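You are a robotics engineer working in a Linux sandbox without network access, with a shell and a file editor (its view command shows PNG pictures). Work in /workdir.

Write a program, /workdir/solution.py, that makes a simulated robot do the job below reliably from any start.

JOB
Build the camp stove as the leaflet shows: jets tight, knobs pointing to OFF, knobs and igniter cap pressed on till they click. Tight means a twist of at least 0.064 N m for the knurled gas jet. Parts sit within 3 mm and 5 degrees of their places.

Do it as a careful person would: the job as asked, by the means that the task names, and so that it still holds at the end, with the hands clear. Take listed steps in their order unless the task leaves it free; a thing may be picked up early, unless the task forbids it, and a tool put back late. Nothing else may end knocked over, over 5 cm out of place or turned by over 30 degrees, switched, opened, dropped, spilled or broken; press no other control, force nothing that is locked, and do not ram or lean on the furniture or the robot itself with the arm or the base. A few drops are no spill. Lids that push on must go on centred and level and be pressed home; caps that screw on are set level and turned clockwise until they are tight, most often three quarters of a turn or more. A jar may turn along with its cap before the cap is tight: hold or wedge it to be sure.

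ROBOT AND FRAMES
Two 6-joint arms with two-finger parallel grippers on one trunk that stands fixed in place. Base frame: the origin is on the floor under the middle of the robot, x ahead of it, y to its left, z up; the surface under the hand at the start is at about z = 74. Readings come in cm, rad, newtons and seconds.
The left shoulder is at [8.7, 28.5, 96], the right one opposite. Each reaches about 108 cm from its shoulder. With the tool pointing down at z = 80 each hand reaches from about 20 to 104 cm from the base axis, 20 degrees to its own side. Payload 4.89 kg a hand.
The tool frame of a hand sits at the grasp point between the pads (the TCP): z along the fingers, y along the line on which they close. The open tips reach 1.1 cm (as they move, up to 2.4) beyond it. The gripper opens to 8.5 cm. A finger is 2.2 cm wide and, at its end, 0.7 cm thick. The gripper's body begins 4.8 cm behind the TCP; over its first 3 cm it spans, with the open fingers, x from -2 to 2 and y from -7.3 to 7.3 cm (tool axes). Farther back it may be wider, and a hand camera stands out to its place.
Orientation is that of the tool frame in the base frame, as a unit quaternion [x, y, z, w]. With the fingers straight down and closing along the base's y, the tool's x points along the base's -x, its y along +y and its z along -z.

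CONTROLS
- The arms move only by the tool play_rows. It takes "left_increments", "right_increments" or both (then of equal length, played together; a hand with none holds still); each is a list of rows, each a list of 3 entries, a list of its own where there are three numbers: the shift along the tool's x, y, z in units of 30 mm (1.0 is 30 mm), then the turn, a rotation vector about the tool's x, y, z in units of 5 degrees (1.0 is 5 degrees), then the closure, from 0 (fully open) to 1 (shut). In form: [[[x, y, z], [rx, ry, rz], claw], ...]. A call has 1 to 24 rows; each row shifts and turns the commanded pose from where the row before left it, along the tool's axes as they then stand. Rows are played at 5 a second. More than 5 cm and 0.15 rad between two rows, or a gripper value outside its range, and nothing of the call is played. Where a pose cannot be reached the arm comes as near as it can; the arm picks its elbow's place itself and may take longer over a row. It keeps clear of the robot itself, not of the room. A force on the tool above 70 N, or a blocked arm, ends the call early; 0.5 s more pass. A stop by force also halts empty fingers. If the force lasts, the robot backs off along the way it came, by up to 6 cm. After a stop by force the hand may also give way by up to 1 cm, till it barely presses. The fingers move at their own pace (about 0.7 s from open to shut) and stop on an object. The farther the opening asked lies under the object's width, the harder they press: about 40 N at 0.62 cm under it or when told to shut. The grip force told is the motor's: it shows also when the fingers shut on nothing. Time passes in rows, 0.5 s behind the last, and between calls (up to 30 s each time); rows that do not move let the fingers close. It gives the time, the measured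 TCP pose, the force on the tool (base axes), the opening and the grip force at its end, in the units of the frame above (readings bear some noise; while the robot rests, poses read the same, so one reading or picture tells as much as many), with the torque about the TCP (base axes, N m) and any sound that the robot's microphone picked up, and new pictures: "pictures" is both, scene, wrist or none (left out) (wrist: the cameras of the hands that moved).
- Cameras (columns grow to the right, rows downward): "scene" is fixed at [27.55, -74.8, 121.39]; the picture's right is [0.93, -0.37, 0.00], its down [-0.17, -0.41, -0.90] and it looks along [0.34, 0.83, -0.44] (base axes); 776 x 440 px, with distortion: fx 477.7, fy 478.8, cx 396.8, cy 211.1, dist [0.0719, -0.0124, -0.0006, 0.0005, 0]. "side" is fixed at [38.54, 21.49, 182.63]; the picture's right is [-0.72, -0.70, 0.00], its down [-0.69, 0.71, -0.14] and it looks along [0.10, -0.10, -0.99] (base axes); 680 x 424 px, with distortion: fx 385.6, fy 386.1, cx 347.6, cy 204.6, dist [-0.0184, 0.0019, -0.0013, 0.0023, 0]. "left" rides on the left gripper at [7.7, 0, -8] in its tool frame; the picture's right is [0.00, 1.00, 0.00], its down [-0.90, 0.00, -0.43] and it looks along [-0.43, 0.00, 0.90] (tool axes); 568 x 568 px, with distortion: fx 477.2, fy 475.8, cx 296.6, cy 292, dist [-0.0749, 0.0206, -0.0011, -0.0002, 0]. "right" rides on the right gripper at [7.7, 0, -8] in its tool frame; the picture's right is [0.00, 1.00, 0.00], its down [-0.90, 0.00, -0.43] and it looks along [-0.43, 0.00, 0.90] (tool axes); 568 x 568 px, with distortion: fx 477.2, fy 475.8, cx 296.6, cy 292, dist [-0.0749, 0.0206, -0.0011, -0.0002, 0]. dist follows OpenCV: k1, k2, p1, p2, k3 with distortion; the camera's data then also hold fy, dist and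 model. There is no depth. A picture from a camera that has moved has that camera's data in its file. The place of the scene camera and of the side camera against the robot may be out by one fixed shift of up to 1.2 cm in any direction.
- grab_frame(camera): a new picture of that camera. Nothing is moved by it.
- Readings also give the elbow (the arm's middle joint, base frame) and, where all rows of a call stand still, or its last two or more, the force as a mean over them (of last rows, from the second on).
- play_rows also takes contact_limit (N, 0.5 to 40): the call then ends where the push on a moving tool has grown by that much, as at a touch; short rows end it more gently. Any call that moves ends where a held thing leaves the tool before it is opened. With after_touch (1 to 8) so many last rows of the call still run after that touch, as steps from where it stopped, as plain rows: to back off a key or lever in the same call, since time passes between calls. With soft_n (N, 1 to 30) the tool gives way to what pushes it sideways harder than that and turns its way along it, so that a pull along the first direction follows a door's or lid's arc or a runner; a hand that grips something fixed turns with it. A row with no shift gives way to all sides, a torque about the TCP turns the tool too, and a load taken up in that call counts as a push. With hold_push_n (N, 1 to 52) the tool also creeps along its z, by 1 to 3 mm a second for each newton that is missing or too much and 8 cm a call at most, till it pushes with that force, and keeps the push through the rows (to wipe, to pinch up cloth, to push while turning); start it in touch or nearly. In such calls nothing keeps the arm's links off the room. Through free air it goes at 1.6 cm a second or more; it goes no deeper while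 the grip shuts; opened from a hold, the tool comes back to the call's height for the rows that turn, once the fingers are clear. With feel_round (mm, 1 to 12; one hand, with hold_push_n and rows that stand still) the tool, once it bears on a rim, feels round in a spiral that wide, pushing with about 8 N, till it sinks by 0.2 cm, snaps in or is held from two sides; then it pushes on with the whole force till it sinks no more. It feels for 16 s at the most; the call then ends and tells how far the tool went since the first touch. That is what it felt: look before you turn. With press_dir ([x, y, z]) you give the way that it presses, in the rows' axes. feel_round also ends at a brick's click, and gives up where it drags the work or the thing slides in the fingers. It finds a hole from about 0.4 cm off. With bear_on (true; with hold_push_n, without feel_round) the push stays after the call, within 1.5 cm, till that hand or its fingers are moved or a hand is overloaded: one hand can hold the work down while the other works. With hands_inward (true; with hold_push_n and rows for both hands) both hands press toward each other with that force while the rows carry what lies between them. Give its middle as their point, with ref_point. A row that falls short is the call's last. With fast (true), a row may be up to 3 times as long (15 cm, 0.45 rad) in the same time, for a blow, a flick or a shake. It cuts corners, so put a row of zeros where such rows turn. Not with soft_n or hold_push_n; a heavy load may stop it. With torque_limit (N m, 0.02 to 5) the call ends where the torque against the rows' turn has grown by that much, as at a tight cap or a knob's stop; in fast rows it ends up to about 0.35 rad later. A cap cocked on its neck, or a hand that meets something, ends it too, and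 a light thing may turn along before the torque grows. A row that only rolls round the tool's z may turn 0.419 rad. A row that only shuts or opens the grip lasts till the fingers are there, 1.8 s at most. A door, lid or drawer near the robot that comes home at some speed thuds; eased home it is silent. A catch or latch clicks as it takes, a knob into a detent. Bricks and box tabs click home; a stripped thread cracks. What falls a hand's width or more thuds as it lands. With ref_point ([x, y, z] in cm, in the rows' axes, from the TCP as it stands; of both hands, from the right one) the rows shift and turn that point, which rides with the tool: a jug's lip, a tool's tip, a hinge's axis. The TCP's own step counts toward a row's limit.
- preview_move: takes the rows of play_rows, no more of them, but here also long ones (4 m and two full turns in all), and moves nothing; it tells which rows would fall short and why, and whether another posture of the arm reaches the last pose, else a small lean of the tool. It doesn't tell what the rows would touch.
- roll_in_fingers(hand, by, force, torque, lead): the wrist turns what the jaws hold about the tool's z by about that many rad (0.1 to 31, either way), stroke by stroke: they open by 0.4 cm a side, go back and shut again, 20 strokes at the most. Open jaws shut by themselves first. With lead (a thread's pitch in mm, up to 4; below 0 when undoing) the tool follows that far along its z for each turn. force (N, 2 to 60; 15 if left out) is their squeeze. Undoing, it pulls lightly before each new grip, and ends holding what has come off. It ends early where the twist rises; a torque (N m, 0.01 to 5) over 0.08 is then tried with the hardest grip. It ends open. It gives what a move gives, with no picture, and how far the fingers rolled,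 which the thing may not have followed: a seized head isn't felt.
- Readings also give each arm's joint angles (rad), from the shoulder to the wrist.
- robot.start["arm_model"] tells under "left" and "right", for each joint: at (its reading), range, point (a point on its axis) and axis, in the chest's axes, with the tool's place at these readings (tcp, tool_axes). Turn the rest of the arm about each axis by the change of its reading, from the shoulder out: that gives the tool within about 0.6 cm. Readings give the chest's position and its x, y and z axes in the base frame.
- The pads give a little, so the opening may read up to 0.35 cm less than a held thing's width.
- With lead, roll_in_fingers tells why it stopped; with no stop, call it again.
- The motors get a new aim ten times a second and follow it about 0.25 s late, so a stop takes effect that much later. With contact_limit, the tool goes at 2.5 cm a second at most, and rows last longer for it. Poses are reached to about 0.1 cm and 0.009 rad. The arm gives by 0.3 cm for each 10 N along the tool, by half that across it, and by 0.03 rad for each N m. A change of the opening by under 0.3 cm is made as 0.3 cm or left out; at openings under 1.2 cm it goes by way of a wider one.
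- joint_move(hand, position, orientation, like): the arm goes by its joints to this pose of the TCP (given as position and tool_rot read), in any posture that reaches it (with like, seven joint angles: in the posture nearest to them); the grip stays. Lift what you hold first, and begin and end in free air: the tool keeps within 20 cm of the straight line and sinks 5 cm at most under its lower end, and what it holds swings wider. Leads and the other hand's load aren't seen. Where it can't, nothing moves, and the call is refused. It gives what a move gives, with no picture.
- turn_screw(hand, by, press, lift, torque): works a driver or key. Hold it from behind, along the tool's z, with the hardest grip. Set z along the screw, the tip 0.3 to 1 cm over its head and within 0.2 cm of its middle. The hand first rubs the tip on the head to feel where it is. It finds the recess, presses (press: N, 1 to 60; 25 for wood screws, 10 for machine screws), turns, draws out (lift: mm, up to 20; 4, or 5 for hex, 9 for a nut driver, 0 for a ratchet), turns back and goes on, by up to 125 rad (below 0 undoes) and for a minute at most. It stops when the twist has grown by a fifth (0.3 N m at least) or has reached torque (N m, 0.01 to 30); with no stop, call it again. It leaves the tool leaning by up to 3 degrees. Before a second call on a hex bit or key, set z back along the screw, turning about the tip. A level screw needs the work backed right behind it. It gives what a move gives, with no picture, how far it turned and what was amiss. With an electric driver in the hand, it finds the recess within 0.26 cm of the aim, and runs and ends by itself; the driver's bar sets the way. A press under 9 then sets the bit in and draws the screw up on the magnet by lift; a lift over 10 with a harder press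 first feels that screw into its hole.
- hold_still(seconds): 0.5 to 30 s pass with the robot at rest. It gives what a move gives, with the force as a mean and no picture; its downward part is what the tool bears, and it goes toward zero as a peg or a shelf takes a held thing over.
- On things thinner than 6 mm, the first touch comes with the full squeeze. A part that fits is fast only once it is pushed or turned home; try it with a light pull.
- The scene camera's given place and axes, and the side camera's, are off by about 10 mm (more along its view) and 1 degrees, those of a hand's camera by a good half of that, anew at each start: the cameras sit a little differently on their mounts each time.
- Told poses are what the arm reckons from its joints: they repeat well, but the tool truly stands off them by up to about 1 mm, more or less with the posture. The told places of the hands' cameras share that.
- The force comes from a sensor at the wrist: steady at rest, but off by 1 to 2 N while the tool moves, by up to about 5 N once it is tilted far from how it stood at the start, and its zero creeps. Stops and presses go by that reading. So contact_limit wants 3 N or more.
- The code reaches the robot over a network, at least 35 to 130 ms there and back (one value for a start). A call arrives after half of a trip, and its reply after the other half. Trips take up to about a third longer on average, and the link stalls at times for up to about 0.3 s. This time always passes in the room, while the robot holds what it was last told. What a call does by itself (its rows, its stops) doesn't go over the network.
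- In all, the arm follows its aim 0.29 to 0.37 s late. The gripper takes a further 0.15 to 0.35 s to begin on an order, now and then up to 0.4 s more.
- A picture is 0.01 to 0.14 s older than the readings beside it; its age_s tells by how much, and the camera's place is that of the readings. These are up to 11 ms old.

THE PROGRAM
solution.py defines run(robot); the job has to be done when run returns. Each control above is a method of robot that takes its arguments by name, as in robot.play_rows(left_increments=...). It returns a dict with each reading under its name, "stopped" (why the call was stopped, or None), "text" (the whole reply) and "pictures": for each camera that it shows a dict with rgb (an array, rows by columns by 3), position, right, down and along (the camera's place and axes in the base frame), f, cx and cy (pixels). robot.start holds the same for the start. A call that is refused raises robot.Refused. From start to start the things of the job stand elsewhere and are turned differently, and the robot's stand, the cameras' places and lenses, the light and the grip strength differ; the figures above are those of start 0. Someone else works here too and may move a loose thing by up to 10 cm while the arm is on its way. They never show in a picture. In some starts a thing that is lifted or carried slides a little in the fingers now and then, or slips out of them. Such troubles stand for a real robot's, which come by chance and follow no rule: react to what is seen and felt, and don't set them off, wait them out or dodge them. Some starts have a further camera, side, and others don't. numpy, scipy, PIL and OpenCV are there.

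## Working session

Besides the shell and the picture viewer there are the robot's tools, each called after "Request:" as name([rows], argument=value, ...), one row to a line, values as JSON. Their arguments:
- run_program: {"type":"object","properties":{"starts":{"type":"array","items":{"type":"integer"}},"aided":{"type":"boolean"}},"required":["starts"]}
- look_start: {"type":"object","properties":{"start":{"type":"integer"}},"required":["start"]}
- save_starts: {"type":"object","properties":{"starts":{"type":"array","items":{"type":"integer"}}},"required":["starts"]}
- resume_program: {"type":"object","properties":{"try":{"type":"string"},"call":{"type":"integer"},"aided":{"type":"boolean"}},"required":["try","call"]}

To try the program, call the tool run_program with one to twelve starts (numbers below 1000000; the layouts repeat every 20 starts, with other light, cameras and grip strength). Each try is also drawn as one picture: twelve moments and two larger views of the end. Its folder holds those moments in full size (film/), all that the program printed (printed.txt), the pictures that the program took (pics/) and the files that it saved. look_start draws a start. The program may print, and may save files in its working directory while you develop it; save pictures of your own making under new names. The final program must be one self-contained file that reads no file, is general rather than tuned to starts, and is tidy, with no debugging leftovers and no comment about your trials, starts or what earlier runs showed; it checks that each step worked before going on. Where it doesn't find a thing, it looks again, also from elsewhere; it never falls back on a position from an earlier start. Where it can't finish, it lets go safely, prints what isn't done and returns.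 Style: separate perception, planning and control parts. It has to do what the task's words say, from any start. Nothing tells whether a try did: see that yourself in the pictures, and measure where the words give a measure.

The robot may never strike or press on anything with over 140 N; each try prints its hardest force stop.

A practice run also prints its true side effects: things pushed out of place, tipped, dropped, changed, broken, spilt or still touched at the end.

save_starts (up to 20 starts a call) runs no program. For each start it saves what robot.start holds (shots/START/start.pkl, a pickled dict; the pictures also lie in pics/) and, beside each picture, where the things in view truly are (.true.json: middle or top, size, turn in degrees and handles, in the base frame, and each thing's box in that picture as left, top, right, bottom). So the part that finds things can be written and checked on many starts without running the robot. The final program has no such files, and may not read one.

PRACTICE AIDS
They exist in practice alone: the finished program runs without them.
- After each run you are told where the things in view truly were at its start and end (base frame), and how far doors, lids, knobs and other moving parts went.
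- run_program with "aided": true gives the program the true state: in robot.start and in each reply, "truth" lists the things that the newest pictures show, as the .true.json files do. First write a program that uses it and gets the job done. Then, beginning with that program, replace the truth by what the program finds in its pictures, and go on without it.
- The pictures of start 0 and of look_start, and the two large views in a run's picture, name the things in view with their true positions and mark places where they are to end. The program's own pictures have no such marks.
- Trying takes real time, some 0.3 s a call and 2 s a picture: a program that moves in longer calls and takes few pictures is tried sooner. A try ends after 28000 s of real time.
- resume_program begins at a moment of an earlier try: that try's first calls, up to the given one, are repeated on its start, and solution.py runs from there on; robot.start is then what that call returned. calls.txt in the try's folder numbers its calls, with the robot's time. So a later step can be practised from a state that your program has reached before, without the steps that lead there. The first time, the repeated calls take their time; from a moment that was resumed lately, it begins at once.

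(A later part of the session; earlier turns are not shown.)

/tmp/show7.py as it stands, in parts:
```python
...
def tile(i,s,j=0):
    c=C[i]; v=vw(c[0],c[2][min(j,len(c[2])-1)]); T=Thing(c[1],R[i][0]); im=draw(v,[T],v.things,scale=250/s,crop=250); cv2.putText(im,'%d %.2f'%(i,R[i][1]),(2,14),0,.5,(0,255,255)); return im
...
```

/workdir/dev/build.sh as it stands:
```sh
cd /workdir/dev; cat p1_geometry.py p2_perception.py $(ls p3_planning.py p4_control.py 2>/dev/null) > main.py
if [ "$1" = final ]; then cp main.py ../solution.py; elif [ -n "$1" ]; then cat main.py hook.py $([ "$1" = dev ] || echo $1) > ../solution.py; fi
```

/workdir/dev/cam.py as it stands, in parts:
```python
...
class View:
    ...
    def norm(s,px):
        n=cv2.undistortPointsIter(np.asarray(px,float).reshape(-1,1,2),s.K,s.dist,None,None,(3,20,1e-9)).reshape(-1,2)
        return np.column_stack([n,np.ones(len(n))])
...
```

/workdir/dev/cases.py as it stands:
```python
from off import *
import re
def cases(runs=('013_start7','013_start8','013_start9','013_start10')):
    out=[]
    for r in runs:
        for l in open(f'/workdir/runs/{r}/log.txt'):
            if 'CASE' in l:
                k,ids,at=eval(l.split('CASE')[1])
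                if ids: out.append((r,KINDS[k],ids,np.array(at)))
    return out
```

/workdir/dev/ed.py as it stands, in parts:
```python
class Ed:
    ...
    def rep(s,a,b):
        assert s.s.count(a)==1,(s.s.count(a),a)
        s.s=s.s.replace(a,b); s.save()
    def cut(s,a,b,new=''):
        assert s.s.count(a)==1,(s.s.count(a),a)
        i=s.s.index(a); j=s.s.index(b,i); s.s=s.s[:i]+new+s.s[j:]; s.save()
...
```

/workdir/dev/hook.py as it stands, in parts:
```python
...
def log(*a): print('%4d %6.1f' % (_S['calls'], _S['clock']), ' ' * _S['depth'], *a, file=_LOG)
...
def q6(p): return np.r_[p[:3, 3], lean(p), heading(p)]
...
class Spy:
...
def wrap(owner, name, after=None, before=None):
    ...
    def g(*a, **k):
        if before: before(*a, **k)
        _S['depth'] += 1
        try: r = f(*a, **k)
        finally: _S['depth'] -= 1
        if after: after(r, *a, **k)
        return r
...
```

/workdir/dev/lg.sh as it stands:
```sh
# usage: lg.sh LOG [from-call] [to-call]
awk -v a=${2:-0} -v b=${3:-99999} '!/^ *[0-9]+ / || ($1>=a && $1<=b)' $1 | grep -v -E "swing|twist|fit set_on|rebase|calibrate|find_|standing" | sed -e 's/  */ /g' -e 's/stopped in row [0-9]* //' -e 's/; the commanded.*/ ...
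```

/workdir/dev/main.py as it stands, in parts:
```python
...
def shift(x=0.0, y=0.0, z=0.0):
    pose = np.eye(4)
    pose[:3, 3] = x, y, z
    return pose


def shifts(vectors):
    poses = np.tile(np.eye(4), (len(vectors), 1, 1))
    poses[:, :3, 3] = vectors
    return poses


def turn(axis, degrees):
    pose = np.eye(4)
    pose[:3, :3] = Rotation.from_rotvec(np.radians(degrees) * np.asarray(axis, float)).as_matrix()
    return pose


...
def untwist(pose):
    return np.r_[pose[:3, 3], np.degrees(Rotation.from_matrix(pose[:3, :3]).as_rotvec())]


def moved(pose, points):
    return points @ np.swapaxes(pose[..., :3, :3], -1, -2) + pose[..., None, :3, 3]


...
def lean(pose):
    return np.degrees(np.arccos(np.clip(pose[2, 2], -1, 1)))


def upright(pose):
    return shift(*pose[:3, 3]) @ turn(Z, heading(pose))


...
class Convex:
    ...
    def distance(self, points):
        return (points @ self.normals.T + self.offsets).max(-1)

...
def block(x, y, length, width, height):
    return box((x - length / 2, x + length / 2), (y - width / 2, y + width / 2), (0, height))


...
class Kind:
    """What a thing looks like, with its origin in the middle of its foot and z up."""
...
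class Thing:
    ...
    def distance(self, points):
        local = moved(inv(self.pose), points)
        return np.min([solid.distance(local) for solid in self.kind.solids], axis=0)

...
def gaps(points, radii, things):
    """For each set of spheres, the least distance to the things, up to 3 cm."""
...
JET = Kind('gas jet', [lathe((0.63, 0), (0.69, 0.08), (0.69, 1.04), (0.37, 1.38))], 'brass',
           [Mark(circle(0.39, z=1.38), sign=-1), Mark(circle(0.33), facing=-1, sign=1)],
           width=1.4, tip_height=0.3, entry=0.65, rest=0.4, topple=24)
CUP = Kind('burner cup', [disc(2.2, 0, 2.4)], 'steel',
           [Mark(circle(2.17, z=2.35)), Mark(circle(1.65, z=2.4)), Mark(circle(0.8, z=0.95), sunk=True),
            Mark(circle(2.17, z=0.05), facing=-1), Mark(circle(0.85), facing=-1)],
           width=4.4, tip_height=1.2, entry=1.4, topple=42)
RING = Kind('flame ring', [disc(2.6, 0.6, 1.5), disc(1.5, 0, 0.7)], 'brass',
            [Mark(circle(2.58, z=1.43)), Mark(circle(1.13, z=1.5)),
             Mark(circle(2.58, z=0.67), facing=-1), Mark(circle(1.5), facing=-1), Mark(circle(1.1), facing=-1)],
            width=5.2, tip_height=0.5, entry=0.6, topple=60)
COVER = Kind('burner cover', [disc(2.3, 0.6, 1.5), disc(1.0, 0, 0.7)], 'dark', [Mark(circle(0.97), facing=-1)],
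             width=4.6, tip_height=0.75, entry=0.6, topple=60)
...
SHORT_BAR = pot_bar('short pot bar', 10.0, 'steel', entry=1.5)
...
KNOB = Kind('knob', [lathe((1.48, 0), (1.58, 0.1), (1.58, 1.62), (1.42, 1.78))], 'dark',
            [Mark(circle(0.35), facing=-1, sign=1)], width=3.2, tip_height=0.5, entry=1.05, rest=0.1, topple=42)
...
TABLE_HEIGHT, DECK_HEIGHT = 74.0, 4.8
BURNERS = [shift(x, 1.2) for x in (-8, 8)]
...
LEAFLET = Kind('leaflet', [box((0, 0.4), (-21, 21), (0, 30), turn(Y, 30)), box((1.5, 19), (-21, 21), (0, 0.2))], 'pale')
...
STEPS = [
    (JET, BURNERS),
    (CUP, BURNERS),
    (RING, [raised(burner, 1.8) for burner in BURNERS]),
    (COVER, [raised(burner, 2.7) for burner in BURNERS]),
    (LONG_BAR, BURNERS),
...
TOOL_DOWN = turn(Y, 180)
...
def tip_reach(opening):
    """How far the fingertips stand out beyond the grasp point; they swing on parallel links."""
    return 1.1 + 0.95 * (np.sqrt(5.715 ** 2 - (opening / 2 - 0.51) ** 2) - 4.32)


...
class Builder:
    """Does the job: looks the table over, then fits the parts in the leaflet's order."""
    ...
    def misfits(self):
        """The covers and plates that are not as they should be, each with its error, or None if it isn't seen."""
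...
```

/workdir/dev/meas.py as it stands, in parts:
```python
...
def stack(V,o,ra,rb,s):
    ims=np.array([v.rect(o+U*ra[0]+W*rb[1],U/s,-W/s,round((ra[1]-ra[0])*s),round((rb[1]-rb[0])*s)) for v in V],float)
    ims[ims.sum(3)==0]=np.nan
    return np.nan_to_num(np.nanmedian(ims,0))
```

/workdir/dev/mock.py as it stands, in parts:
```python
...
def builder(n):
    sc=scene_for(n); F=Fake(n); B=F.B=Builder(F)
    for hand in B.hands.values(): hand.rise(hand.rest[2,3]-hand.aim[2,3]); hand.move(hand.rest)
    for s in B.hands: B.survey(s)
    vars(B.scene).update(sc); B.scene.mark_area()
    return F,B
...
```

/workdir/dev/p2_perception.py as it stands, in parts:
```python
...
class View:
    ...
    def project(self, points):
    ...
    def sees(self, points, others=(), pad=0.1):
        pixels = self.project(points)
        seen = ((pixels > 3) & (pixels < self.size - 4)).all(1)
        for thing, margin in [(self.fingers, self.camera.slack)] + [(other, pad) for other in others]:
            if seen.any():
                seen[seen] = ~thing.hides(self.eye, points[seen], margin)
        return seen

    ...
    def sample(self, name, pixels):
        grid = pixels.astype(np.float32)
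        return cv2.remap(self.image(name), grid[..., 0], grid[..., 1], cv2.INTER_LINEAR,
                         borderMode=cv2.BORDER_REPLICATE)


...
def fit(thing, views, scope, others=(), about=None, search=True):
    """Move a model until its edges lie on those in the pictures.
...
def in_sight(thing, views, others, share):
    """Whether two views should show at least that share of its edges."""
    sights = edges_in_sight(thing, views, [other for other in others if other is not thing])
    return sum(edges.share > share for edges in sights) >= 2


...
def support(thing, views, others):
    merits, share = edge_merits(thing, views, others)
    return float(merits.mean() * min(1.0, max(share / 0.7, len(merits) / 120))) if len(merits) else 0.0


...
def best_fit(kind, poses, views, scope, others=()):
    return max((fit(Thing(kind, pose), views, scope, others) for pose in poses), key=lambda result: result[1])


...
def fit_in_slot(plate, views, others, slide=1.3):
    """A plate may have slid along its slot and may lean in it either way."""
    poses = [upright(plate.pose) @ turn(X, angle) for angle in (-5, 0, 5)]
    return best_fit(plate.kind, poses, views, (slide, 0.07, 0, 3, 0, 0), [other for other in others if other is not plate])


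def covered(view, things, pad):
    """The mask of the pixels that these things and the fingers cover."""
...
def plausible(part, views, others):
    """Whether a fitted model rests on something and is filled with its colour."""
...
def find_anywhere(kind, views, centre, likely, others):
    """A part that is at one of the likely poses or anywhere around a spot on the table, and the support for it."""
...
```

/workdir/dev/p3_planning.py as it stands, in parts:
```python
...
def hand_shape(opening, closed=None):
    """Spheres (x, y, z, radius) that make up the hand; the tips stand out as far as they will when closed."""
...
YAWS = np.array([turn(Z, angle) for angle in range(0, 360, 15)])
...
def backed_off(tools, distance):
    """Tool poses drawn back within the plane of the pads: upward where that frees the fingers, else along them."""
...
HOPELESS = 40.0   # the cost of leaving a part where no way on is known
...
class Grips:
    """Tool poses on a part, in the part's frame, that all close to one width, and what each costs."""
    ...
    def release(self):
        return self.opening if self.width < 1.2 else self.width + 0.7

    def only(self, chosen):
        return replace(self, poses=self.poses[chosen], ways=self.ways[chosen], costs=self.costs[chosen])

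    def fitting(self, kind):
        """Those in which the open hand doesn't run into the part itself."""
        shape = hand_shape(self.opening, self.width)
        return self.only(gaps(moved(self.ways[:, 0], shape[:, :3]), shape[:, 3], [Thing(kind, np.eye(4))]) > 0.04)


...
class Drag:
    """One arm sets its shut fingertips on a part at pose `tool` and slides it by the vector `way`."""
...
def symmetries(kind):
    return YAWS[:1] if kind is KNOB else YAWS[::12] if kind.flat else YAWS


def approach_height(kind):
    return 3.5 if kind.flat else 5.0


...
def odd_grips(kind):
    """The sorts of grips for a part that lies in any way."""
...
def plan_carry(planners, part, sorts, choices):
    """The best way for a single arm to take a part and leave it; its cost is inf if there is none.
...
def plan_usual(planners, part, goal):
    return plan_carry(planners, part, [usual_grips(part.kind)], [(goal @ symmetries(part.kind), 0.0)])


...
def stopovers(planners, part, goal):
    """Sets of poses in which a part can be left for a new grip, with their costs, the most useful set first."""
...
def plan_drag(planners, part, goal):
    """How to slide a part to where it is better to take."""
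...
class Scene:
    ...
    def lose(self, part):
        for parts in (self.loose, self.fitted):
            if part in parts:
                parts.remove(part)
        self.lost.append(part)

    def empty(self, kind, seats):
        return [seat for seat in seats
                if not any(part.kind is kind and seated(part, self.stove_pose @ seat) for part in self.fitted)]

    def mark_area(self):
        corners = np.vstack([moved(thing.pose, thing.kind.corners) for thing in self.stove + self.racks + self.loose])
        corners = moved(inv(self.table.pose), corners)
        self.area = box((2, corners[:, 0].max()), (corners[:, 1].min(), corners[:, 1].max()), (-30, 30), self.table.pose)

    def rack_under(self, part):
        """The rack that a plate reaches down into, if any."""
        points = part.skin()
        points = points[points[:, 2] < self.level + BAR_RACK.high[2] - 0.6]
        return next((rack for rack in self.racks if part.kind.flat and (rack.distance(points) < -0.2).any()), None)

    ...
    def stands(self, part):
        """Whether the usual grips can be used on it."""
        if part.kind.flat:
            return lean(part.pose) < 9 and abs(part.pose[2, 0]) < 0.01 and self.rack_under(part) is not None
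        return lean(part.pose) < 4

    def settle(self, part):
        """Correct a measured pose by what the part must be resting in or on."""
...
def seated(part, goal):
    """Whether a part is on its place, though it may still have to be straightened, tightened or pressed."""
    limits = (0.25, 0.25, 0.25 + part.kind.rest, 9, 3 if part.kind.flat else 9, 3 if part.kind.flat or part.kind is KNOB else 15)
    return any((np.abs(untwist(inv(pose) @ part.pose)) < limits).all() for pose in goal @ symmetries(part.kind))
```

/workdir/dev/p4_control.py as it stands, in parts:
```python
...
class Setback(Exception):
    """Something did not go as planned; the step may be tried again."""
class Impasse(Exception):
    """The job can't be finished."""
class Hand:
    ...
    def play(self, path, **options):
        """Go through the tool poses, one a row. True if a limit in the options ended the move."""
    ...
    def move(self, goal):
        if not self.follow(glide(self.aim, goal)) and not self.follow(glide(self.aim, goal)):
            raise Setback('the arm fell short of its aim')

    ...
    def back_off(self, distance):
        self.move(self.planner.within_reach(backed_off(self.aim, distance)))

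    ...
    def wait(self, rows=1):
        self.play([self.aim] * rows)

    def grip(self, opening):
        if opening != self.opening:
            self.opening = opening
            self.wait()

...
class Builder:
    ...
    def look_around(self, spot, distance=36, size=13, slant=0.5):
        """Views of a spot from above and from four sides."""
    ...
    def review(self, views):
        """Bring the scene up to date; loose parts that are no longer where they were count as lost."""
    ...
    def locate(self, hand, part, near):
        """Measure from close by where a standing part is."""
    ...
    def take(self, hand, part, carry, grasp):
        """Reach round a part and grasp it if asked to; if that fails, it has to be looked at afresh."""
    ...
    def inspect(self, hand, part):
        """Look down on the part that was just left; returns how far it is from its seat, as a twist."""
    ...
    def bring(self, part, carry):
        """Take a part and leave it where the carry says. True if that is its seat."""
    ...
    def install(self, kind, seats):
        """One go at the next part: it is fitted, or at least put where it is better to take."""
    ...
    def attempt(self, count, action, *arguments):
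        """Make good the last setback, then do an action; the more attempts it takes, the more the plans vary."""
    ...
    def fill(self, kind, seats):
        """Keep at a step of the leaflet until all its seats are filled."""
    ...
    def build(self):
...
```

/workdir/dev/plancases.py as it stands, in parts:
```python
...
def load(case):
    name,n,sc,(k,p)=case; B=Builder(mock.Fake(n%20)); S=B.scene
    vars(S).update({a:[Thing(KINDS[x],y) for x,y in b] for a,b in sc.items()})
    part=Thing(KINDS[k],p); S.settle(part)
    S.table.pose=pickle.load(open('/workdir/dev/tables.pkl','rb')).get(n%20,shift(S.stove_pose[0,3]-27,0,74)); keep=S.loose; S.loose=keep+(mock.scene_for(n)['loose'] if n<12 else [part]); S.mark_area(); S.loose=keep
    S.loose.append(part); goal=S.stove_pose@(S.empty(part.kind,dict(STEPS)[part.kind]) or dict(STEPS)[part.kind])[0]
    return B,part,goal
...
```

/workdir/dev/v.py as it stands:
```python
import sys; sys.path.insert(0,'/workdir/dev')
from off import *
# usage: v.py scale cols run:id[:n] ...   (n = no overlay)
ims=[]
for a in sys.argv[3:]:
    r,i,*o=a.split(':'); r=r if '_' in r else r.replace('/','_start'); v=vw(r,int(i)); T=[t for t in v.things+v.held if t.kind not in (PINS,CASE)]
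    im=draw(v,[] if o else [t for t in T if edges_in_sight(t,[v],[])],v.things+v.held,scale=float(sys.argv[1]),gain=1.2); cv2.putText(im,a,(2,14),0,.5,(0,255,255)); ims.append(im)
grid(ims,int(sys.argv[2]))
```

```bash
cd /workdir && cat dev/ed.py && cp dev/p2_perception.py /tmp/p2_old2.py && cp dev/p3_planning.py /tmp/p3_old2.py && cp dev/p4_control.py /tmp/p4_old2.py && cat > /tmp/e1.py <<'E'
import sys; sys.path.insert(0,'/workdir/dev')
from ed import Ed
e=Ed('p2')
e.cut('def fit_in_slot(', 'def covered(', '''def fit_in_slot(plate, views, others, scope=(1.3, 0.07, 0, 3, 0, 0)):
    """A plate may have slid along its slot and may lean in it either way."""
    poses = [upright(plate.pose) @ turn(X, angle) for angle in (-8, -4, 0, 4, 8)]
    return best_fit(plate.kind, poses, views, scope, [other for other in others if other is not plate])


''')
e.cut('def plausible(', 'def find_anywhere(', '''def plausible(part, views, others):
    """Whether a fitted model rests on something, is filled with its colour, and is not a thing already known."""
    kind, skin, corners = part.kind, part.skin(), moved(part.pose, part.kind.solids[0].corners)
    for other in others:
        parallel = kind.flat and other.kind.flat and abs(part.pose[:3, 1] @ other.pose[:3, 1]) > 0.95
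        if (other.kind is kind or parallel) and norm(other.middle - part.middle) < 1.2:
            return False
        if other.kind is LEAFLET and other.distance(corners).mean() < 0.7 and support(part, views, others) < 0.46:
            return False
    points = np.vstack([corners + share * (corners.mean(0) - corners) for share in (0.2, 0.45, 0.7)])
    colours = np.concatenate([view.sample(kind.colour, view.project(points[None]))[0, view.sees(points, others)]
                              for view in views] + [[0]])
    filled = colours.mean() > 0.4 or kind is SHORT_BAR   # that one mirrors what is around it
    return filled and min(gaps(skin[None], 0.0, others)[0], skin[:, 2].min() - TABLE_HEIGHT) < 0.8


''')
e=Ed('p3')
e.rep('''    symmetries: np.ndarray
    usual: bool = False
''','''    symmetries: np.ndarray
    usual: bool = False
    flatness: float = 0.0   # how flat a plate has to lie for them, as the cosine of its slope
''')
e.rep('''    poses, opening = np.array(poses), 2.3 if kind.flat else kind.width + 1.4
    return Grips(kind.width, opening, poses, poses[:, None], np.array(costs), symmetries(kind), True).fitting(kind)
''','''    poses, opening = np.array(poses), 2.3 if kind.flat else kind.width + 1.4
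    grips = Grips(kind.width, opening, poses, poses[:, None], np.array(costs), symmetries(kind), True).fitting(kind)
    return with_sidesteps(grips) if kind.flat else grips


def with_sidesteps(grips):
    """Plates lean in their slots, so the fingers may have to come down off the middle and then step across."""
    asides = np.tile((0, -0.45, 0.45, -1, 1), len(grips.poses))
    grips = grips.only(np.arange(len(asides)) // 5)
    ways = np.stack([shifts(np.outer(asides, Y)) @ grips.poses, grips.poses], 1)
    return replace(grips, ways=ways, costs=grips.costs + 3 * np.abs(asides))
''')
e.rep('''np.array(costs), YAWS[:1]).fitting(kind)''','''np.array(costs), YAWS[:1], flatness=0.75).fitting(kind)''')
e.rep('''    return costs + grips.costs

''','''    return np.where(np.abs(poses[..., 2, 1, None]) < grips.flatness, np.inf, costs + grips.costs)

''')
e.cut('def plan_rescue(', '# ---- the scene', '''def plan_flip(planners, part):
    """How to tip a plate that leans in its slot over to the other side, by its top edge."""
    top, best = part.pose @ shift(z=part.kind.high[2]), Drag(np.inf)
    tools = np.array([upright(top) @ yaw @ shift(along) @ turn(Y, tilt) @ TOOL_DOWN @ shift(z=-tip_reach(0))
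                      for yaw in YAWS[::12] for along in (-3, 0, 3) for tilt in range(-30, 31, 15)])
    for planner in planners if 2.5 < lean(part.pose) < SLOT_LEAN else ():
        costs = 20 + planner.costs(tools, hand_shape(0), approach=4.0, gone=part)
        if costs.min() < best.cost:
            best = Drag(costs.min(), planner.side, tools[costs.argmin()], 1.7 * (part.pose - top)[:3, 3] * (1, 1, 0))
    return best


def plan_rescue(planners, part, goal, slide_first=False):
    """For a part that the usual grips can't bring to its goal: a carry there or to a stopover, or else a drag."""
    carry = plan_carry(planners, part, odd_grips(part.kind), stopovers(planners, part, goal))
    if slide_first or carry.cost >= HOPELESS:
        drag = plan_flip(planners, part) if planners[0].scene.in_slot(part) else plan_drag(planners, part, goal)
        if drag.cost < HOPELESS or not carry.side:
            return drag
    return carry


# ---- what to do next

def standing_options(planners, parts, goals):
    """Ways to fill the first of the goals, in an order that leaves good carries for the other parts."""
    scene = planners[0].scene
    carries = [[plan_usual(planners, part, goal) for goal in goals] for part in parts]
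    outward = [norm(part.middle - scene.rack_under(part).middle) if part.kind.flat else 0 for part in parts]
    order = min(itertools.permutations(range(len(parts))), key=lambda order: sum(
        min(carries[i][j].cost, 99) * 0.9 ** j for j, i in enumerate(order[:len(goals)])) - 0.5 * outward[order[0]])
    yield from ((parts[i], goals[0], carries[i][0]) for i in order)
    yield from ((parts[i], goals[0], plan_rescue(planners, parts[i], goals[0])) for i in order)


def options(planners, steps, slide_first):
    """What could be done, as (part, goal, plan): fallen parts first, then those of the first open step."""
    scene, open_steps = planners[0].scene, []
    for kind, seats in scene.missing(steps):
        goals = [scene.stove_pose @ seat for seat in seats]
        parts = [part for part in scene.loose if part.kind is kind]
        begun = {part: goal for part in parts for goal in goals if seated(part, goal, 4 if kind.flat else 1)}
        goals = [goal for goal in goals if not any(goal is taken for taken in begun.values())]
        parts = [part for part in parts if goals and part not in begun]
        yield from ((part, goals[0], plan_rescue(planners, part, goals[0], slide_first))
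                    for part in parts if not scene.stands(part))
        open_steps.append((begun, [part for part in parts if scene.stands(part)], goals))
    begun, parts, goals = open_steps[0]
    for part, goal in begun.items():
        if seated(part, goal):
            part.pose = goal @ turn(X, part.kind.flat * np.degrees(np.arcsin(-goal[:3, 1] @ part.pose[:3, 2])))
            yield part, goal, plan_usual(planners, part, goal)
        yield part, goal, plan_rescue(planners, part, goal, slide_first)
    if parts:
        yield from standing_options(planners, parts, goals)


def choose(planners, steps, slide_first):
    """The first promising option, or else the least bad one."""
    poor = []
    for option in options(planners, steps, slide_first):
        if option[2].cost < HOPELESS:
            return option
        poor.append(option)
    return min(poor, key=lambda option: option[2].cost)


''')
e.cut('    def empty(self, kind, seats):', '    def mark_area(', '''    def enter(self, part):
        """Take in a part that has been found. Those that merely lie on their seats need no more work."""
        for seat in dict(STEPS)[part.kind] if part.kind in (CUP, RING, COVER) else ():
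            if seated(part, self.stove_pose @ seat):
                return self.fitted.append(Thing(part.kind, self.stove_pose @ seat))
        self.settle(part)
        self.loose.append(part)

    def missing(self, steps):
        """The steps that are not done, each with its empty seats."""
        def filled(kind, seat):
            return any(part.kind is kind and seated(part, self.stove_pose @ seat) for part in self.fitted)

        return [(kind, empty) for kind, seats in steps if (empty := [seat for seat in seats if not filled(kind, seat)])]

''')
e.rep('''    def plates_in(self, rack):''','''    def in_slot(self, part):
        return bool(self.rack_under(part)) or part.kind.flat and self.stove[1].distance(part.skin()).min() < -0.1

    def plates_in(self, rack):''')
e.rep('''        others = [other for other in self.loose if other is not part]
        return [slot''','''        others = [other for other in self.loose if other is not part or self.stands(part)]
        return [slot''')
e.rep('''return lean(part.pose) < 9 and''','''return lean(part.pose) < SLOT_LEAN and''')
e.rep('''(3, 0.4, 0.4, 9, 3, 4)''','''(3, 0.4, 0.4, SLOT_LEAN, 3, 4)''')
e.cut('def seated(part, goal):', '    return any((np.abs(untwist(inv(pose)', '''def seated(part, goal, slack=1):
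    """Whether a part is on its place, though it may still have to be straightened, tightened or pressed."""
    angles = (SLOT_LEAN, 3, 3) if part.kind.flat else (9, 9, 3 if part.kind is KNOB else 15)
    limits = slack * np.r_[0.25, 0.25, 0.25 + part.kind.rest, angles]
''')
e=Ed('p1')
e.rep('SLOT_DEPTH = 1.5\n','SLOT_DEPTH, SLOT_LEAN = 1.5, 13   # a plate leans by less than that in any slot\n')
e=Ed('p4')
e.rep('''    ATTEMPTS = 20   # for each part
''','''    ATTEMPTS, ALL_ATTEMPTS = 20, 120   # for each part, and for the whole job
''')
e.rep('''        self.fumbles = 0      # failed grasps in a row
''','''        self.fumbles = 0      # failed grasps in a row
        self.attempts = 0
''')
e.rep('''    def search(self, lost, views, centre, needed):''','''    def recheck(self, part, views, needed):
        """Take a fitted part back into work if it leans or sits wrong. False if it should show but doesn't."""
        scene, screens = self.scene, self.scene.screens()
        if not in_sight(part, views, screens, 0.3):
            return True
        if part.kind.flat:
            pose, merit = fit_in_slot(part, views, screens, (0.3, 0.15, 0.9, 3, 3, 1))
        else:
            pose, merit = fit(part, views, (0.5, 0.5, 0.5, 0, 0, 0), screens)
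        error = untwist(inv(part.pose) @ pose)
        if merit > needed and (norm(error[:3]) > 0.4 or np.abs(error[3:]).max() > 2.3):
            part.pose = pose
            scene.fitted.remove(part)
            scene.loose.append(part)
        return merit > needed

    def search(self, lost, views, centre, needed):''')
e.rep('''            if merit > needed and norm(part.middle - centre) < 4:
                scene.settle(part)
                scene.loose.append(part)
''','''            if merit > needed and norm(part.middle - centre) < (4 if merit > 0.42 else 1):
                scene.enter(part)
''')
e.rep('((36, 0.42), (29, 0.33))','((36, 0.42), (29, 0.27))')
e.rep('''                self.review(views)
                for lost in''','''                self.review(views)
                for plate in [part for part in scene.fitted if part.kind.flat]:
                    self.recheck(plate, views, 0.3)
                for lost in''')
e.cut('    def choose(self, kind, goals):','    def locate(','')
e.rep('''        if len(carry.way) > 1 and hand.play(''','''        if not np.allclose(tool, carry.way[-1]) and hand.play(''')
e.rep('''fit_in_slot(expected, views, others, 0.3)''','''fit_in_slot(expected, views, others, (0.3, 0.07, 0, 3, 0, 0))''')
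e.cut('''        low, opening = hand.aim, hand.opening
''','    def bring(','''        low, opening, height = hand.aim, hand.opening, approach_height(part.kind)
        for goes_left in reversed(range(8)):
            hand.grip(part.kind.width + 0.2)
            hand.wait(2)
            hand.grip(opening)
            hand.back_off(height)
            tilt = self.inspect(hand, part)[3]
            if abs(tilt) < 1.8 or not goes_left:
                return
            low = shift(*0.025 * np.sign(tilt) * part.pose[:3, 1]) @ low
            entry = shift(*-0.05 * tilt * part.pose[:3, 1]) @ low
            for pose in (backed_off(entry, height), entry, low):
                hand.move(pose)

''')
e.cut('''        in_place = seated(part, self.goal)
''','''        if not in_place:''','''        in_place, seat = carry.grips.usual and seated(part, self.goal), inv(scene.stove_pose) @ carry.goal
        self.take(hand, part, carry, grasp=kind is JET or not in_place)
''')
e.rep('''        scene.loose.append(part)
        hand.release()
        return True
''','''        if hand.load:
            scene.loose.append(part)
            hand.release()
        return True
''')
e.cut('''    def install(self, kind, seats):''','''        if plan.side and isinstance''','''    def install(self, steps):
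        """One go at the next part: it is fitted, or at least put where it is better to take."""
        scene = self.scene
        if not scene.missing(steps):
            return
        part, self.goal, plan = choose(self.planners, steps, self.fumbles >= 2)
''')
e.rep("""raise Setback('the %s is out of reach' % kind.name)""","""raise Setback('the %s is out of reach' % part.kind.name)""")
e.rep('''        for planner in self.planners:
            planner.variety''','''        self.attempts += 1
        if count >= self.ATTEMPTS or self.attempts > self.ALL_ATTEMPTS:
            raise Impasse(self.trouble or 'there is no good grip on a part')
        for planner in self.planners:
            planner.variety''')
e.cut('''    def fill(self, kind, seats):''','''    def build(self):''','''    def fill(self, steps):
        """Keep at these steps of the leaflet until all their seats are filled."""
        count = 0
        while self.scene.missing(steps):
            before = list(self.scene.fitted)
            self.attempt(count, self.install, steps)
            count = count + 1 if set(self.scene.fitted) <= set(before) else 0

    def audit(self):
        """Look the covers and plates over from all round. True if they are all as they should be."""
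        scene, count = self.scene, len(self.scene.fitted)
        for burner in BURNERS:
            spot = (scene.stove_pose @ burner @ shift(burner[0, 3] / 4, 0, 3))[:3, 3]
            views = self.look_around(spot, 32, 12, 0.55)
            self.review(views)
            for part in [part for part in scene.fitted if part.kind.flat or part.kind is COVER]:
                if norm(part.middle - spot) < 13 and not self.recheck(part, views, 0.22):
                    scene.lose(part)
        return len(scene.fitted) == count

    def check_stove(self, steps):
        """See that what is fitted has stayed so, and put right what hasn't."""
        for count in range(7):
            if self.attempt(count, self.audit):
                return
            self.fill(steps)
        raise Impasse('not all parts stay straight in their places')

''')
e.rep('''        for done, (kind, seats) in enumerate(STEPS, 1):
            self.fill(kind, seats)
''','''        for done, (kind, _) in enumerate(STEPS, 1):
            self.fill(STEPS[:done])
''')
e.rep('''for kind, seats in STEPS if (empty := builder.scene.empty(kind, seats))]''','''for kind, empty in builder.scene.missing(STEPS)]''')
E
python /tmp/e1.py && sh dev/build.sh && cat dev/plancases.py && cat dev/mock.py | head -70
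```

```text
class Ed:
    def __init__(s,f): s.f='/workdir/dev/'+[n for n in ('p1_geometry.py','p2_perception.py','p3_planning.py','p4_control.py','hook.py') if n.startswith(f)][0]; s.s=open(s.f).read()
    def rep(s,a,b):
        assert s.s.count(a)==1,(s.s.count(a),a)
        s.s=s.s.replace(a,b); s.save()
    def cut(s,a,b,new=''):
        assert s.s.count(a)==1,(s.s.count(a),a)
        i=s.s.index(a); j=s.s.index(b,i); s.s=s.s[:i]+new+s.s[j:]; s.save()
    def save(s): open(s.f,'w').write(s.s)
"""Drop cases as (name, scene things, part pose) for testing rescue plans offline -> /workdir/dev/plancases.pkl"""
from cases import *
import os,mock
F='/workdir/dev/plancases.pkl'
def make():
    out=[]; C=cases(); R={}
    for f in ('/tmp/r0.pkl','/tmp/r1.pkl'): R.update(pickle.load(open(f,'rb')))
    for i,(r,kind,ids,at) in enumerate(C):
        if i in R and R[i][1]>.4:
            n=int(r.split('start')[1]); sc=mock.scene_for(n); v=vw(r,ids[0]); S=sc['stove'][0].pose
            order=[k for k,_ in STEPS]; j=order.index(kind)
            seen=[t for t in v.things if t.kind in order]
            loose=[p for p in sc['loose'] if any(t.kind is p.kind and norm(t.middle-p.middle)<2 for t in seen)]
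            fitted=[t for t in seen if t.pose[2,3]>78.5]
            out.append(('%d:%d'%(n,i),n,dict(stove=sc['stove'],fixtures=sc['fixtures'],loose=loose,fitted=fitted),Thing(kind,R[i][0])))
    return [(a,n,{k:[(t.kind.name,t.pose) for t in v] for k,v in s.items()},(p.kind.name,p.pose)) for a,n,s,p in out]
def add(run,call):
    L=pickle.load(open(F,'rb')); d=pickle.load(open(f'/workdir/runs/{run}/state_{call}.pkl','rb')); sc=dict(d['scene']); lost=sc.pop('lost')
    L.append(('%s@%d'%(run,call),int(run.split('start')[1]),sc,lost[0])); pickle.dump(L,open(F,'wb'))
def load(case):
    name,n,sc,(k,p)=case; B=Builder(mock.Fake(n%20)); S=B.scene
    vars(S).update({a:[Thing(KINDS[x],y) for x,y in b] for a,b in sc.items()})
    part=Thing(KINDS[k],p); S.settle(part)
    S.table.pose=pickle.load(open('/workdir/dev/tables.pkl','rb')).get(n%20,shift(S.stove_pose[0,3]-27,0,74)); keep=S.loose; S.loose=keep+(mock.scene_for(n)['loose'] if n<12 else [part]); S.mark_area(); S.loose=keep
    S.loose.append(part); goal=S.stove_pose@(S.empty(part.kind,dict(STEPS)[part.kind]) or dict(STEPS)[part.kind])[0]
    return B,part,goal
def all_cases(): return pickle.load(open(F,'rb'))
def describe(part): return '%s mid %s lean %.0f ny %.2f'%(part.kind.name.split()[-1],part.middle.round(1),lean(part.pose),abs(part.pose[2,1]))
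def tell(c,part,goal):
    if not c.side: return 'NONE'
    if isinstance(c,Drag): return 'DRAG %s %s c%.1f'%(c.side[0],c.way[:2],c.cost)
    return '%s w%.1f%s c%.1f %s'%(c.side[0],c.grips.width,' HOOK'*(len(c.way)>1),c.cost,'direct' if seated(Thing(part.kind,c.goal),goal) else 'lean %.0f ny %.1f'%(lean(c.goal),abs(c.goal[2,1])))
if __name__=='__main__':
    if sys.argv[1]=='make': pickle.dump(make(),open(F,'wb'))
    elif sys.argv[1]=='add': add(sys.argv[2],int(sys.argv[3]))
    else:
        L=all_cases(); a=sys.argv[1]; sel=range(len(L))[int(a[1])::2] if a[0]=='h' else map(int,sys.argv[1:])
        for i in sel:
            B,part,goal=load(L[i]); t=time.time()
            c=plan_usual(B.planners,part,goal) if B.scene.stands(part) else Carry(np.inf)
            if c.side: continue
            c=plan_rescue(B.planners,part,goal)
            print(i,describe(part),'|',tell(c,part,goal),'%.0fs'%(time.time()-t),flush=True)
"""Kinematic stand-in for the robot: real survey pictures for explore, perception stubbed afterwards."""
import sys,os,pickle,time,traceback; sys.path.insert(0,'/workdir/dev')
import main; from main import *
np.set_printoptions(precision=2,suppress=True,linewidth=200)
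class Fake:
    Refused=KeyError
    def __init__(s,n):
        s.n=n; s.start=pickle.load(open(f'/workdir/shots/{n}/start.pkl','rb')); s.T={}; s.w={}; s.rows=0; s.calls=0; s.pics=0; s.B=None; s.spin=0; s.want=None
        for h in ('left','right'):
            s.T[h]=shift(*s.start[h+'_position'])@TOOL_DOWN; s.w[h]=8.5
    def rep(s,stop=None,heard=''):
        r=dict(stopped=stop,text='',heard=heard)
        for h in s.T:
            r.update({h+'_position':list(s.T[h][:3,3]),h+'_tool_rot':Rotation.from_matrix(s.T[h][:3,:3]).as_quat(),h+'_gripper_width':s.w[h],h+'_ft_force':[0,0,0],h+'_moment':[0,0,.15*(s.spin>1400 and s.w[h]<1.5)]})
        return r
    def play_rows(s,**k):
        s.calls+=1; h='left' if 'left_increments' in k else 'right'; rows=k[h+'_increments']; assert 0<len(rows)<=24; s.rows+=len(rows)
        H=s.B.hands[h]; callers=[f.name for f in traceback.extract_stack()]
        for a,b,c in rows:
            assert norm(a)*3<5 and np.radians(norm(b)*5)<.15,(a,b)
            s.T[h]=s.T[h]@twist(np.r_[np.array(a)*3,np.array(b)*5]); w=8.5*(1-c)
            res=H.planner.kinematics.solve(s.T[h][None])[0][0]
            if res<-.3: print('   out of reach',res,callers[-6:-1])
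            if 'close_on' in callers: w=s.want
            elif H.load: w=max(w,H.grips.width)
            s.w[h]=w
            if 'torque_limit' in k:
                s.spin+=abs(b[2])*5
                if s.spin>1400: return s.rep("row's line")
            if 'contact_limit' in k and 'press_home' in callers and moved(s.T[h],hand_shape(0)[:,:3])[:,2].min()<78.8+1.75: return s.rep("row's line",'snap')
            if 'contact_limit' in k and 'calibrate_hand' in callers and moved(s.T[h],hand_shape(0)[:,:3])[:,2].min()<78.8: return s.rep("row's line")
            if 'contact_limit' in k and 'set_on' in callers and (s.T[h]@H.load.pose)[2,3]<s.B.goal[2,3] and s.B.scene.stove[0].distance(s.T[h][None,:3,3]*(1,1,0)+77*Z)[0]<0: return s.rep("row's line")
        return s.rep()
    def grab_frame(s,camera):
        s.pics+=1; return dict(pictures={camera:s.start['pictures'][camera]})
K={k.name:k for k in vars(main).values() if isinstance(k,Kind)}
def scene_for(n):
    return {k:[Thing(K[a],b) for a,b in v] for k,v in pickle.load(open(f'/tmp/scene{n}.pkl','rb')).items()}
def stub():
    main.fit=lambda t,*a,**k:(t.pose,.5); main.calibrate=lambda c,v,s:s
    main.read_arrow=lambda p,*a:(p@turn(Z,np.random.uniform(0,360) if sys._getframe(1).f_code.co_name=='locate' else 0),.8)
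    co=Hand.close_on
    def close_on(h,part,carry): h.robot.want=carry.grips.width; h.robot.spin=0; return co(h,part,carry)
    Hand.close_on=close_on
    def init(s,*a): Exception.__init__(s,*a); print('   SETBACK',*a,[f.name for f in traceback.extract_stack()[:-1]][-5:])
    Setback.__init__=init
    Builder.search=lambda b,lost,v,c:(b.scene.lost.remove(lost),b.scene.loose.append(lost))
def builder(n):
    sc=scene_for(n); F=Fake(n); B=F.B=Builder(F)
    for hand in B.hands.values(): hand.rise(hand.rest[2,3]-hand.aim[2,3]); hand.move(hand.rest)
    for s in B.hands: B.survey(s)
    vars(B.scene).update(sc); B.scene.mark_area()
    return F,B
if __name__=='__main__':
    stub()
    for n in map(int,sys.argv[1:]):
        t=time.time(); F,B=builder(n)
        try:
            B.calibrate_hand('right',[],True); B.calibrate_hand('left',[],False)
        except Setback as e: print('cal',e)
        for h in B.hands.values(): h.rebase(-h.bias)
        print(n,'explored',F.rows,F.calls,round(time.time()-t))
        B.explore=lambda:0
        br=B.bring
        def bring(part,c):
            if not c.grips.usual or c.cost>6: print('   ',part.kind.name,c.side,c.grips.usual,'%.1f'%c.cost,seated(Thing(part.kind,c.goal),B.goal))
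            return br(part,c)
        B.bring=bring
        try: B.build()
        except Impasse as e: print('IMPASSE',e)
```

```bash
cd /workdir && cat > /tmp/e2.py <<'E'
import sys; sys.path.insert(0,'/workdir/dev')
from ed import Ed
e=Ed('hook')
e.rep("'HOOK' * (len(c.way) > 1)","'HOOK' * (len(c.way) > 2), 'aside %.1f' % norm((c.way[0] - c.way[-1])[:3, 3]) * (len(c.way) == 2)")
e.rep("""wrap(Builder, 'misfits', lambda r, b: log('MISFITS', [(p.kind.name, e) for p, e in r.items()]))""",
"""wrap(Builder, 'audit', lambda r, b: log('AUDIT', r))
wrap(Builder, 'recheck', lambda r, b, p, *a: (not r or p in b.scene.loose) and log('RECHECK', p.kind.name, r, q6(p.pose)))
wrap(globals(), 'choose', lambda r, *a: log('choose', r[0].kind.name, q6(r[0].pose)))
def _name(b, a): return (b.scene.missing(a[0]) or [(Kind('done', [block(0, 0, 1, 1, 1)]),)])[0][0].name if a else 'check'""")
e.rep("""log('=====', a[0].name if a else action.__name__, len(a[1]) if a else '', 'try'""","""log('=====', _name(b, a), len(b.scene.fitted), 'try'""")
e.rep("""(a[0].name.split()[-1] if a else 'check', _S""","""(_name(b, a).split()[-1], _S""")
e.rep("""print('later', [(p.kind.name, e) for p, e in _S['B'].misfits().items()])""","""print('later', _S['B'].audit())""")
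E
python /tmp/e2.py
cat > dev/x_many.py <<'E'
_CNT = {}
def _rate(part):
    key = (part.kind.name, sum(p.kind is part.kind for p in _S['B'].scene.fitted)); _CNT[key] = _CNT.get(key, 0) + 1
    return 0.0 if _CNT[key] > 1 else 0.6 if part.kind.flat else 0.0
_S['rate'] = _rate
Builder.screw_in = lambda b, h: None
Builder.ATTEMPTS = 9
_att = Builder.attempt
def _att2(b, *a):
    if time.time() - _S['t0'] > 5400: log('TIMEOUT'); _S['notes'].append('TIMEOUT'); raise KeyError('timeout')
    return _att(b, *a)
Builder.attempt = _att2
_lost = Builder.review
def _rev2(b, *a):
    if time.time() - _S['t0'] > 5700: raise KeyError('timeout')
    return _lost(b, *a)
Builder.review = _rev2
E
sed -i "s/goal=S.stove_pose@(S.empty(part.kind,dict(STEPS)\[part.kind\]) or dict(STEPS)\[part.kind\])\[0\]/goal=S.stove_pose@(dict(S.missing(STEPS)).get(part.kind) or dict(STEPS)[part.kind])[0]/; s/len(c.way)>1/len(c.way)>2/" dev/plancases.py
sed -i "s/Builder.search=lambda b,lost,v,c:/main.fit_in_slot=lambda t,*a,**k:(t.pose,.5); Builder.search=lambda b,lost,v,c,n:/" dev/mock.py
sh dev/build.sh; export OMP_NUM_THREADS=1; cd dev; (time python mock.py 0 2 > /tmp/o1 2>&1 &  python mock.py 5 7 > /tmp/o2 2>&1; wait); cat /tmp/o1 /tmp/o2; python -c "
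import pickle;L=pickle.load(open('/workdir/dev/plancases.pkl','rb'));print(len(L),[c[0] for c in L[-6:]])"; ls /workdir/runs/018_start24/state_6* /workdir/runs/018_start26/state_1[236]*
```

```text
0 explored 338 34 2
0 rows 3394 calls 451 pics 122 sim 949 cpu 65
2 explored 374 35 1
    wind shield left True 10.9 True
    wind shield left True 7.1 True
    wind shield left True 7.0 True
2 rows 4096 calls 488 pics 122 sim 1112 cpu 35
5 explored 339 34 2
5 rows 3507 calls 457 pics 122 sim 976 cpu 68
7 explored 337 34 2
7 rows 3479 calls 452 pics 122 sim 967 cpu 51
62 ['10:57', '10:58', '10:59', '016_start16@471', '016_start17@369', '016_start19@522']
/workdir/runs/018_start24/state_601.pkl
/workdir/runs/018_start24/state_613.pkl
/workdir/runs/018_start24/state_636.pkl
/workdir/runs/018_start24/state_659.pkl
/workdir/runs/018_start24/state_684.pkl
/workdir/runs/018_start26/state_1211.pkl
/workdir/runs/018_start26/state_1223.pkl
/workdir/runs/018_start26/state_123.pkl
/workdir/runs/018_start26/state_1254.pkl
/workdir/runs/018_start26/state_1289.pkl
/workdir/runs/018_start26/state_134.pkl
/workdir/runs/018_start26/state_1341.pkl
/workdir/runs/018_start26/state_1367.pkl
/workdir/runs/018_start26/state_1392.pkl
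/workdir/runs/018_start26/state_1601.pkl
/workdir/runs/018_start26/state_1626.pkl
/workdir/runs/018_start26/state_1652.pkl
/workdir/runs/018_start26/state_1677.pkl
real	1m41.376s
user	1m40.011s
sys	0m0.628s
```

```bash
cd /workdir/dev && export OMP_NUM_THREADS=1; sh lg.sh ../runs/018_start24/log.txt 590 660 | grep -E "ANYWHERE|=====|SETBACK|bring" | head -12;  python plancases.py add 018_start24 636; python plancases.py add 018_start26 1254; python plancases.py add 018_start26 1392; python plancases.py 62 63 64; cat top.py | head -30
```

```text
601 ===== wind shield 4 try 0 real 1884
607 bring right usual from [ 80.54 -32.61 83.82 30 -176.65] to [ 91.77 -7.16 88.12 30 -82.05] cost 6.5 
613 SETBACK the part slipped out of the fingers ['set_on', 'travel', 'follow', 'play']
613 ===== wind shield 4 try 1 real 1920
625 ANYWHERE wind shield v146-150 mid [ 89.61 -14.91 76.81] z [-0.11 0.8 0.59] y [-0.08 0.59 -0.81] m0.66
636 ANYWHERE wind shield v151-155 mid [ 89.6 -14.91 76.83] z [-0.11 0.8 0.59] y [ 0.08 -0.59 0.81] m0.62
636 SETBACK the wind shield is out of reach ['_fill2', 'fill', 'attempt', 'install']
636 ===== wind shield 4 try 2 real 1992
648 ANYWHERE wind shield v156-160 mid [ 89.61 -14.92 76.86] z [-0.11 0.8 0.59] y [ 0.08 -0.59 0.8 ] m0.67
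659 ANYWHERE wind shield v161-165 mid [ 89.6 -14.92 76.83] z [-0.11 0.8 0.59] y [ 0.08 -0.59 0.81] m0.62
659 SETBACK the wind shield is out of reach ['_fill2', 'fill', 'attempt', 'install']
659 ===== wind shield 4 try 3 real 2070
62 shield mid [ 89.6 -14.9  76.8] lean 54 ny 0.81 | NONE 15s
63 shield mid [ 90.4 -25.7  80. ] lean 30 ny 0.50 | r w0.3 c7.4 lean 0 ny 0.0 4s
64 shield mid [ 94.4 -27.7  79.2] lean 7 ny 0.12 | DRAG r [0.46 1.81] c21.3 5s
"""Top view of plan cases: python top.py idx..."""
from plancases import *
def top(S,part,extra=(),size=30,px=520):
    im=np.full((px,px,3),255,np.uint8); c=part.middle; k=px/2/size
    def P(p): return np.column_stack([px/2-(p[:,1]-c[1])*k,px/2-(p[:,0]-c[0])*k]).astype(np.int32)
    for t in S.things()+list(extra):
        for s in t.kind.solids:
            cv2.polylines(im,[cv2.convexHull(P(moved(t.pose,s.corners)))],True,(0,0,255) if t is part else (255,0,0) if t in extra else (0,0,0),1)
    return im
if __name__=='__main__':
    L=all_cases(); ims=[]
    for i in map(int,sys.argv[1:]):
        B,part,goal=load(L[i]); ims.append(top(B.scene,part,size=22)); w,c=drag_ways(B.scene,part); print(i,L[i][0],len(w),w[:6,:2].tolist(),moved(part.pose,part.kind.corners)[:,2].round(1)[::4])
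    grid(ims,3)
```

```bash
cd /workdir/dev && python v.py 0.62 3 018/24:151 018/24:152 018/24:153 018/24:154 018/24:155 018/24:146
```

```text
(no output)
```

View /tmp/g.png

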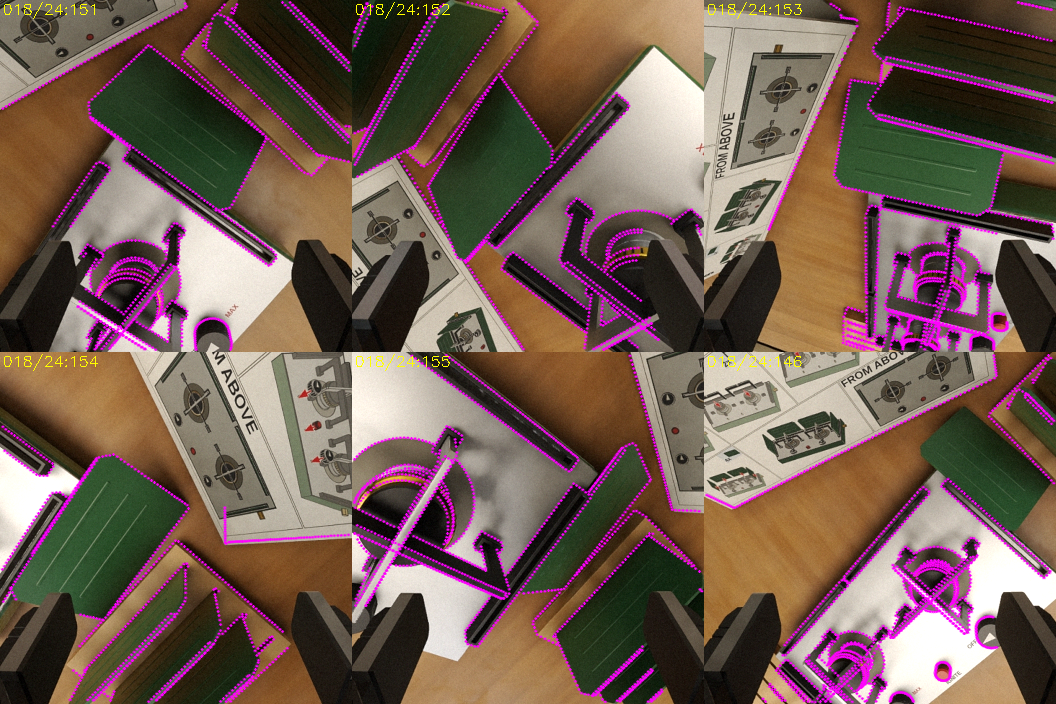

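```bash
cd /workdir && python - <<'E'
import cv2,glob,numpy as np
ims=[]
for n in (0,1,2,4,6,7,9,12,15):
    f=glob.glob(f'shots/{n}/pics/*side.png') or glob.glob(f'shots/{n}/pics/*scene.png')
    im=cv2.resize(cv2.imread(f[0]),(440,275)); cv2.putText(im,str(n),(5,20),0,.7,(0,255,255),2); ims.append(im)
cv2.imwrite('/tmp/g.png',np.vstack([np.hstack(ims[i:i+3]) for i in (0,3,6)]))
E
```

```text
(no output)
```

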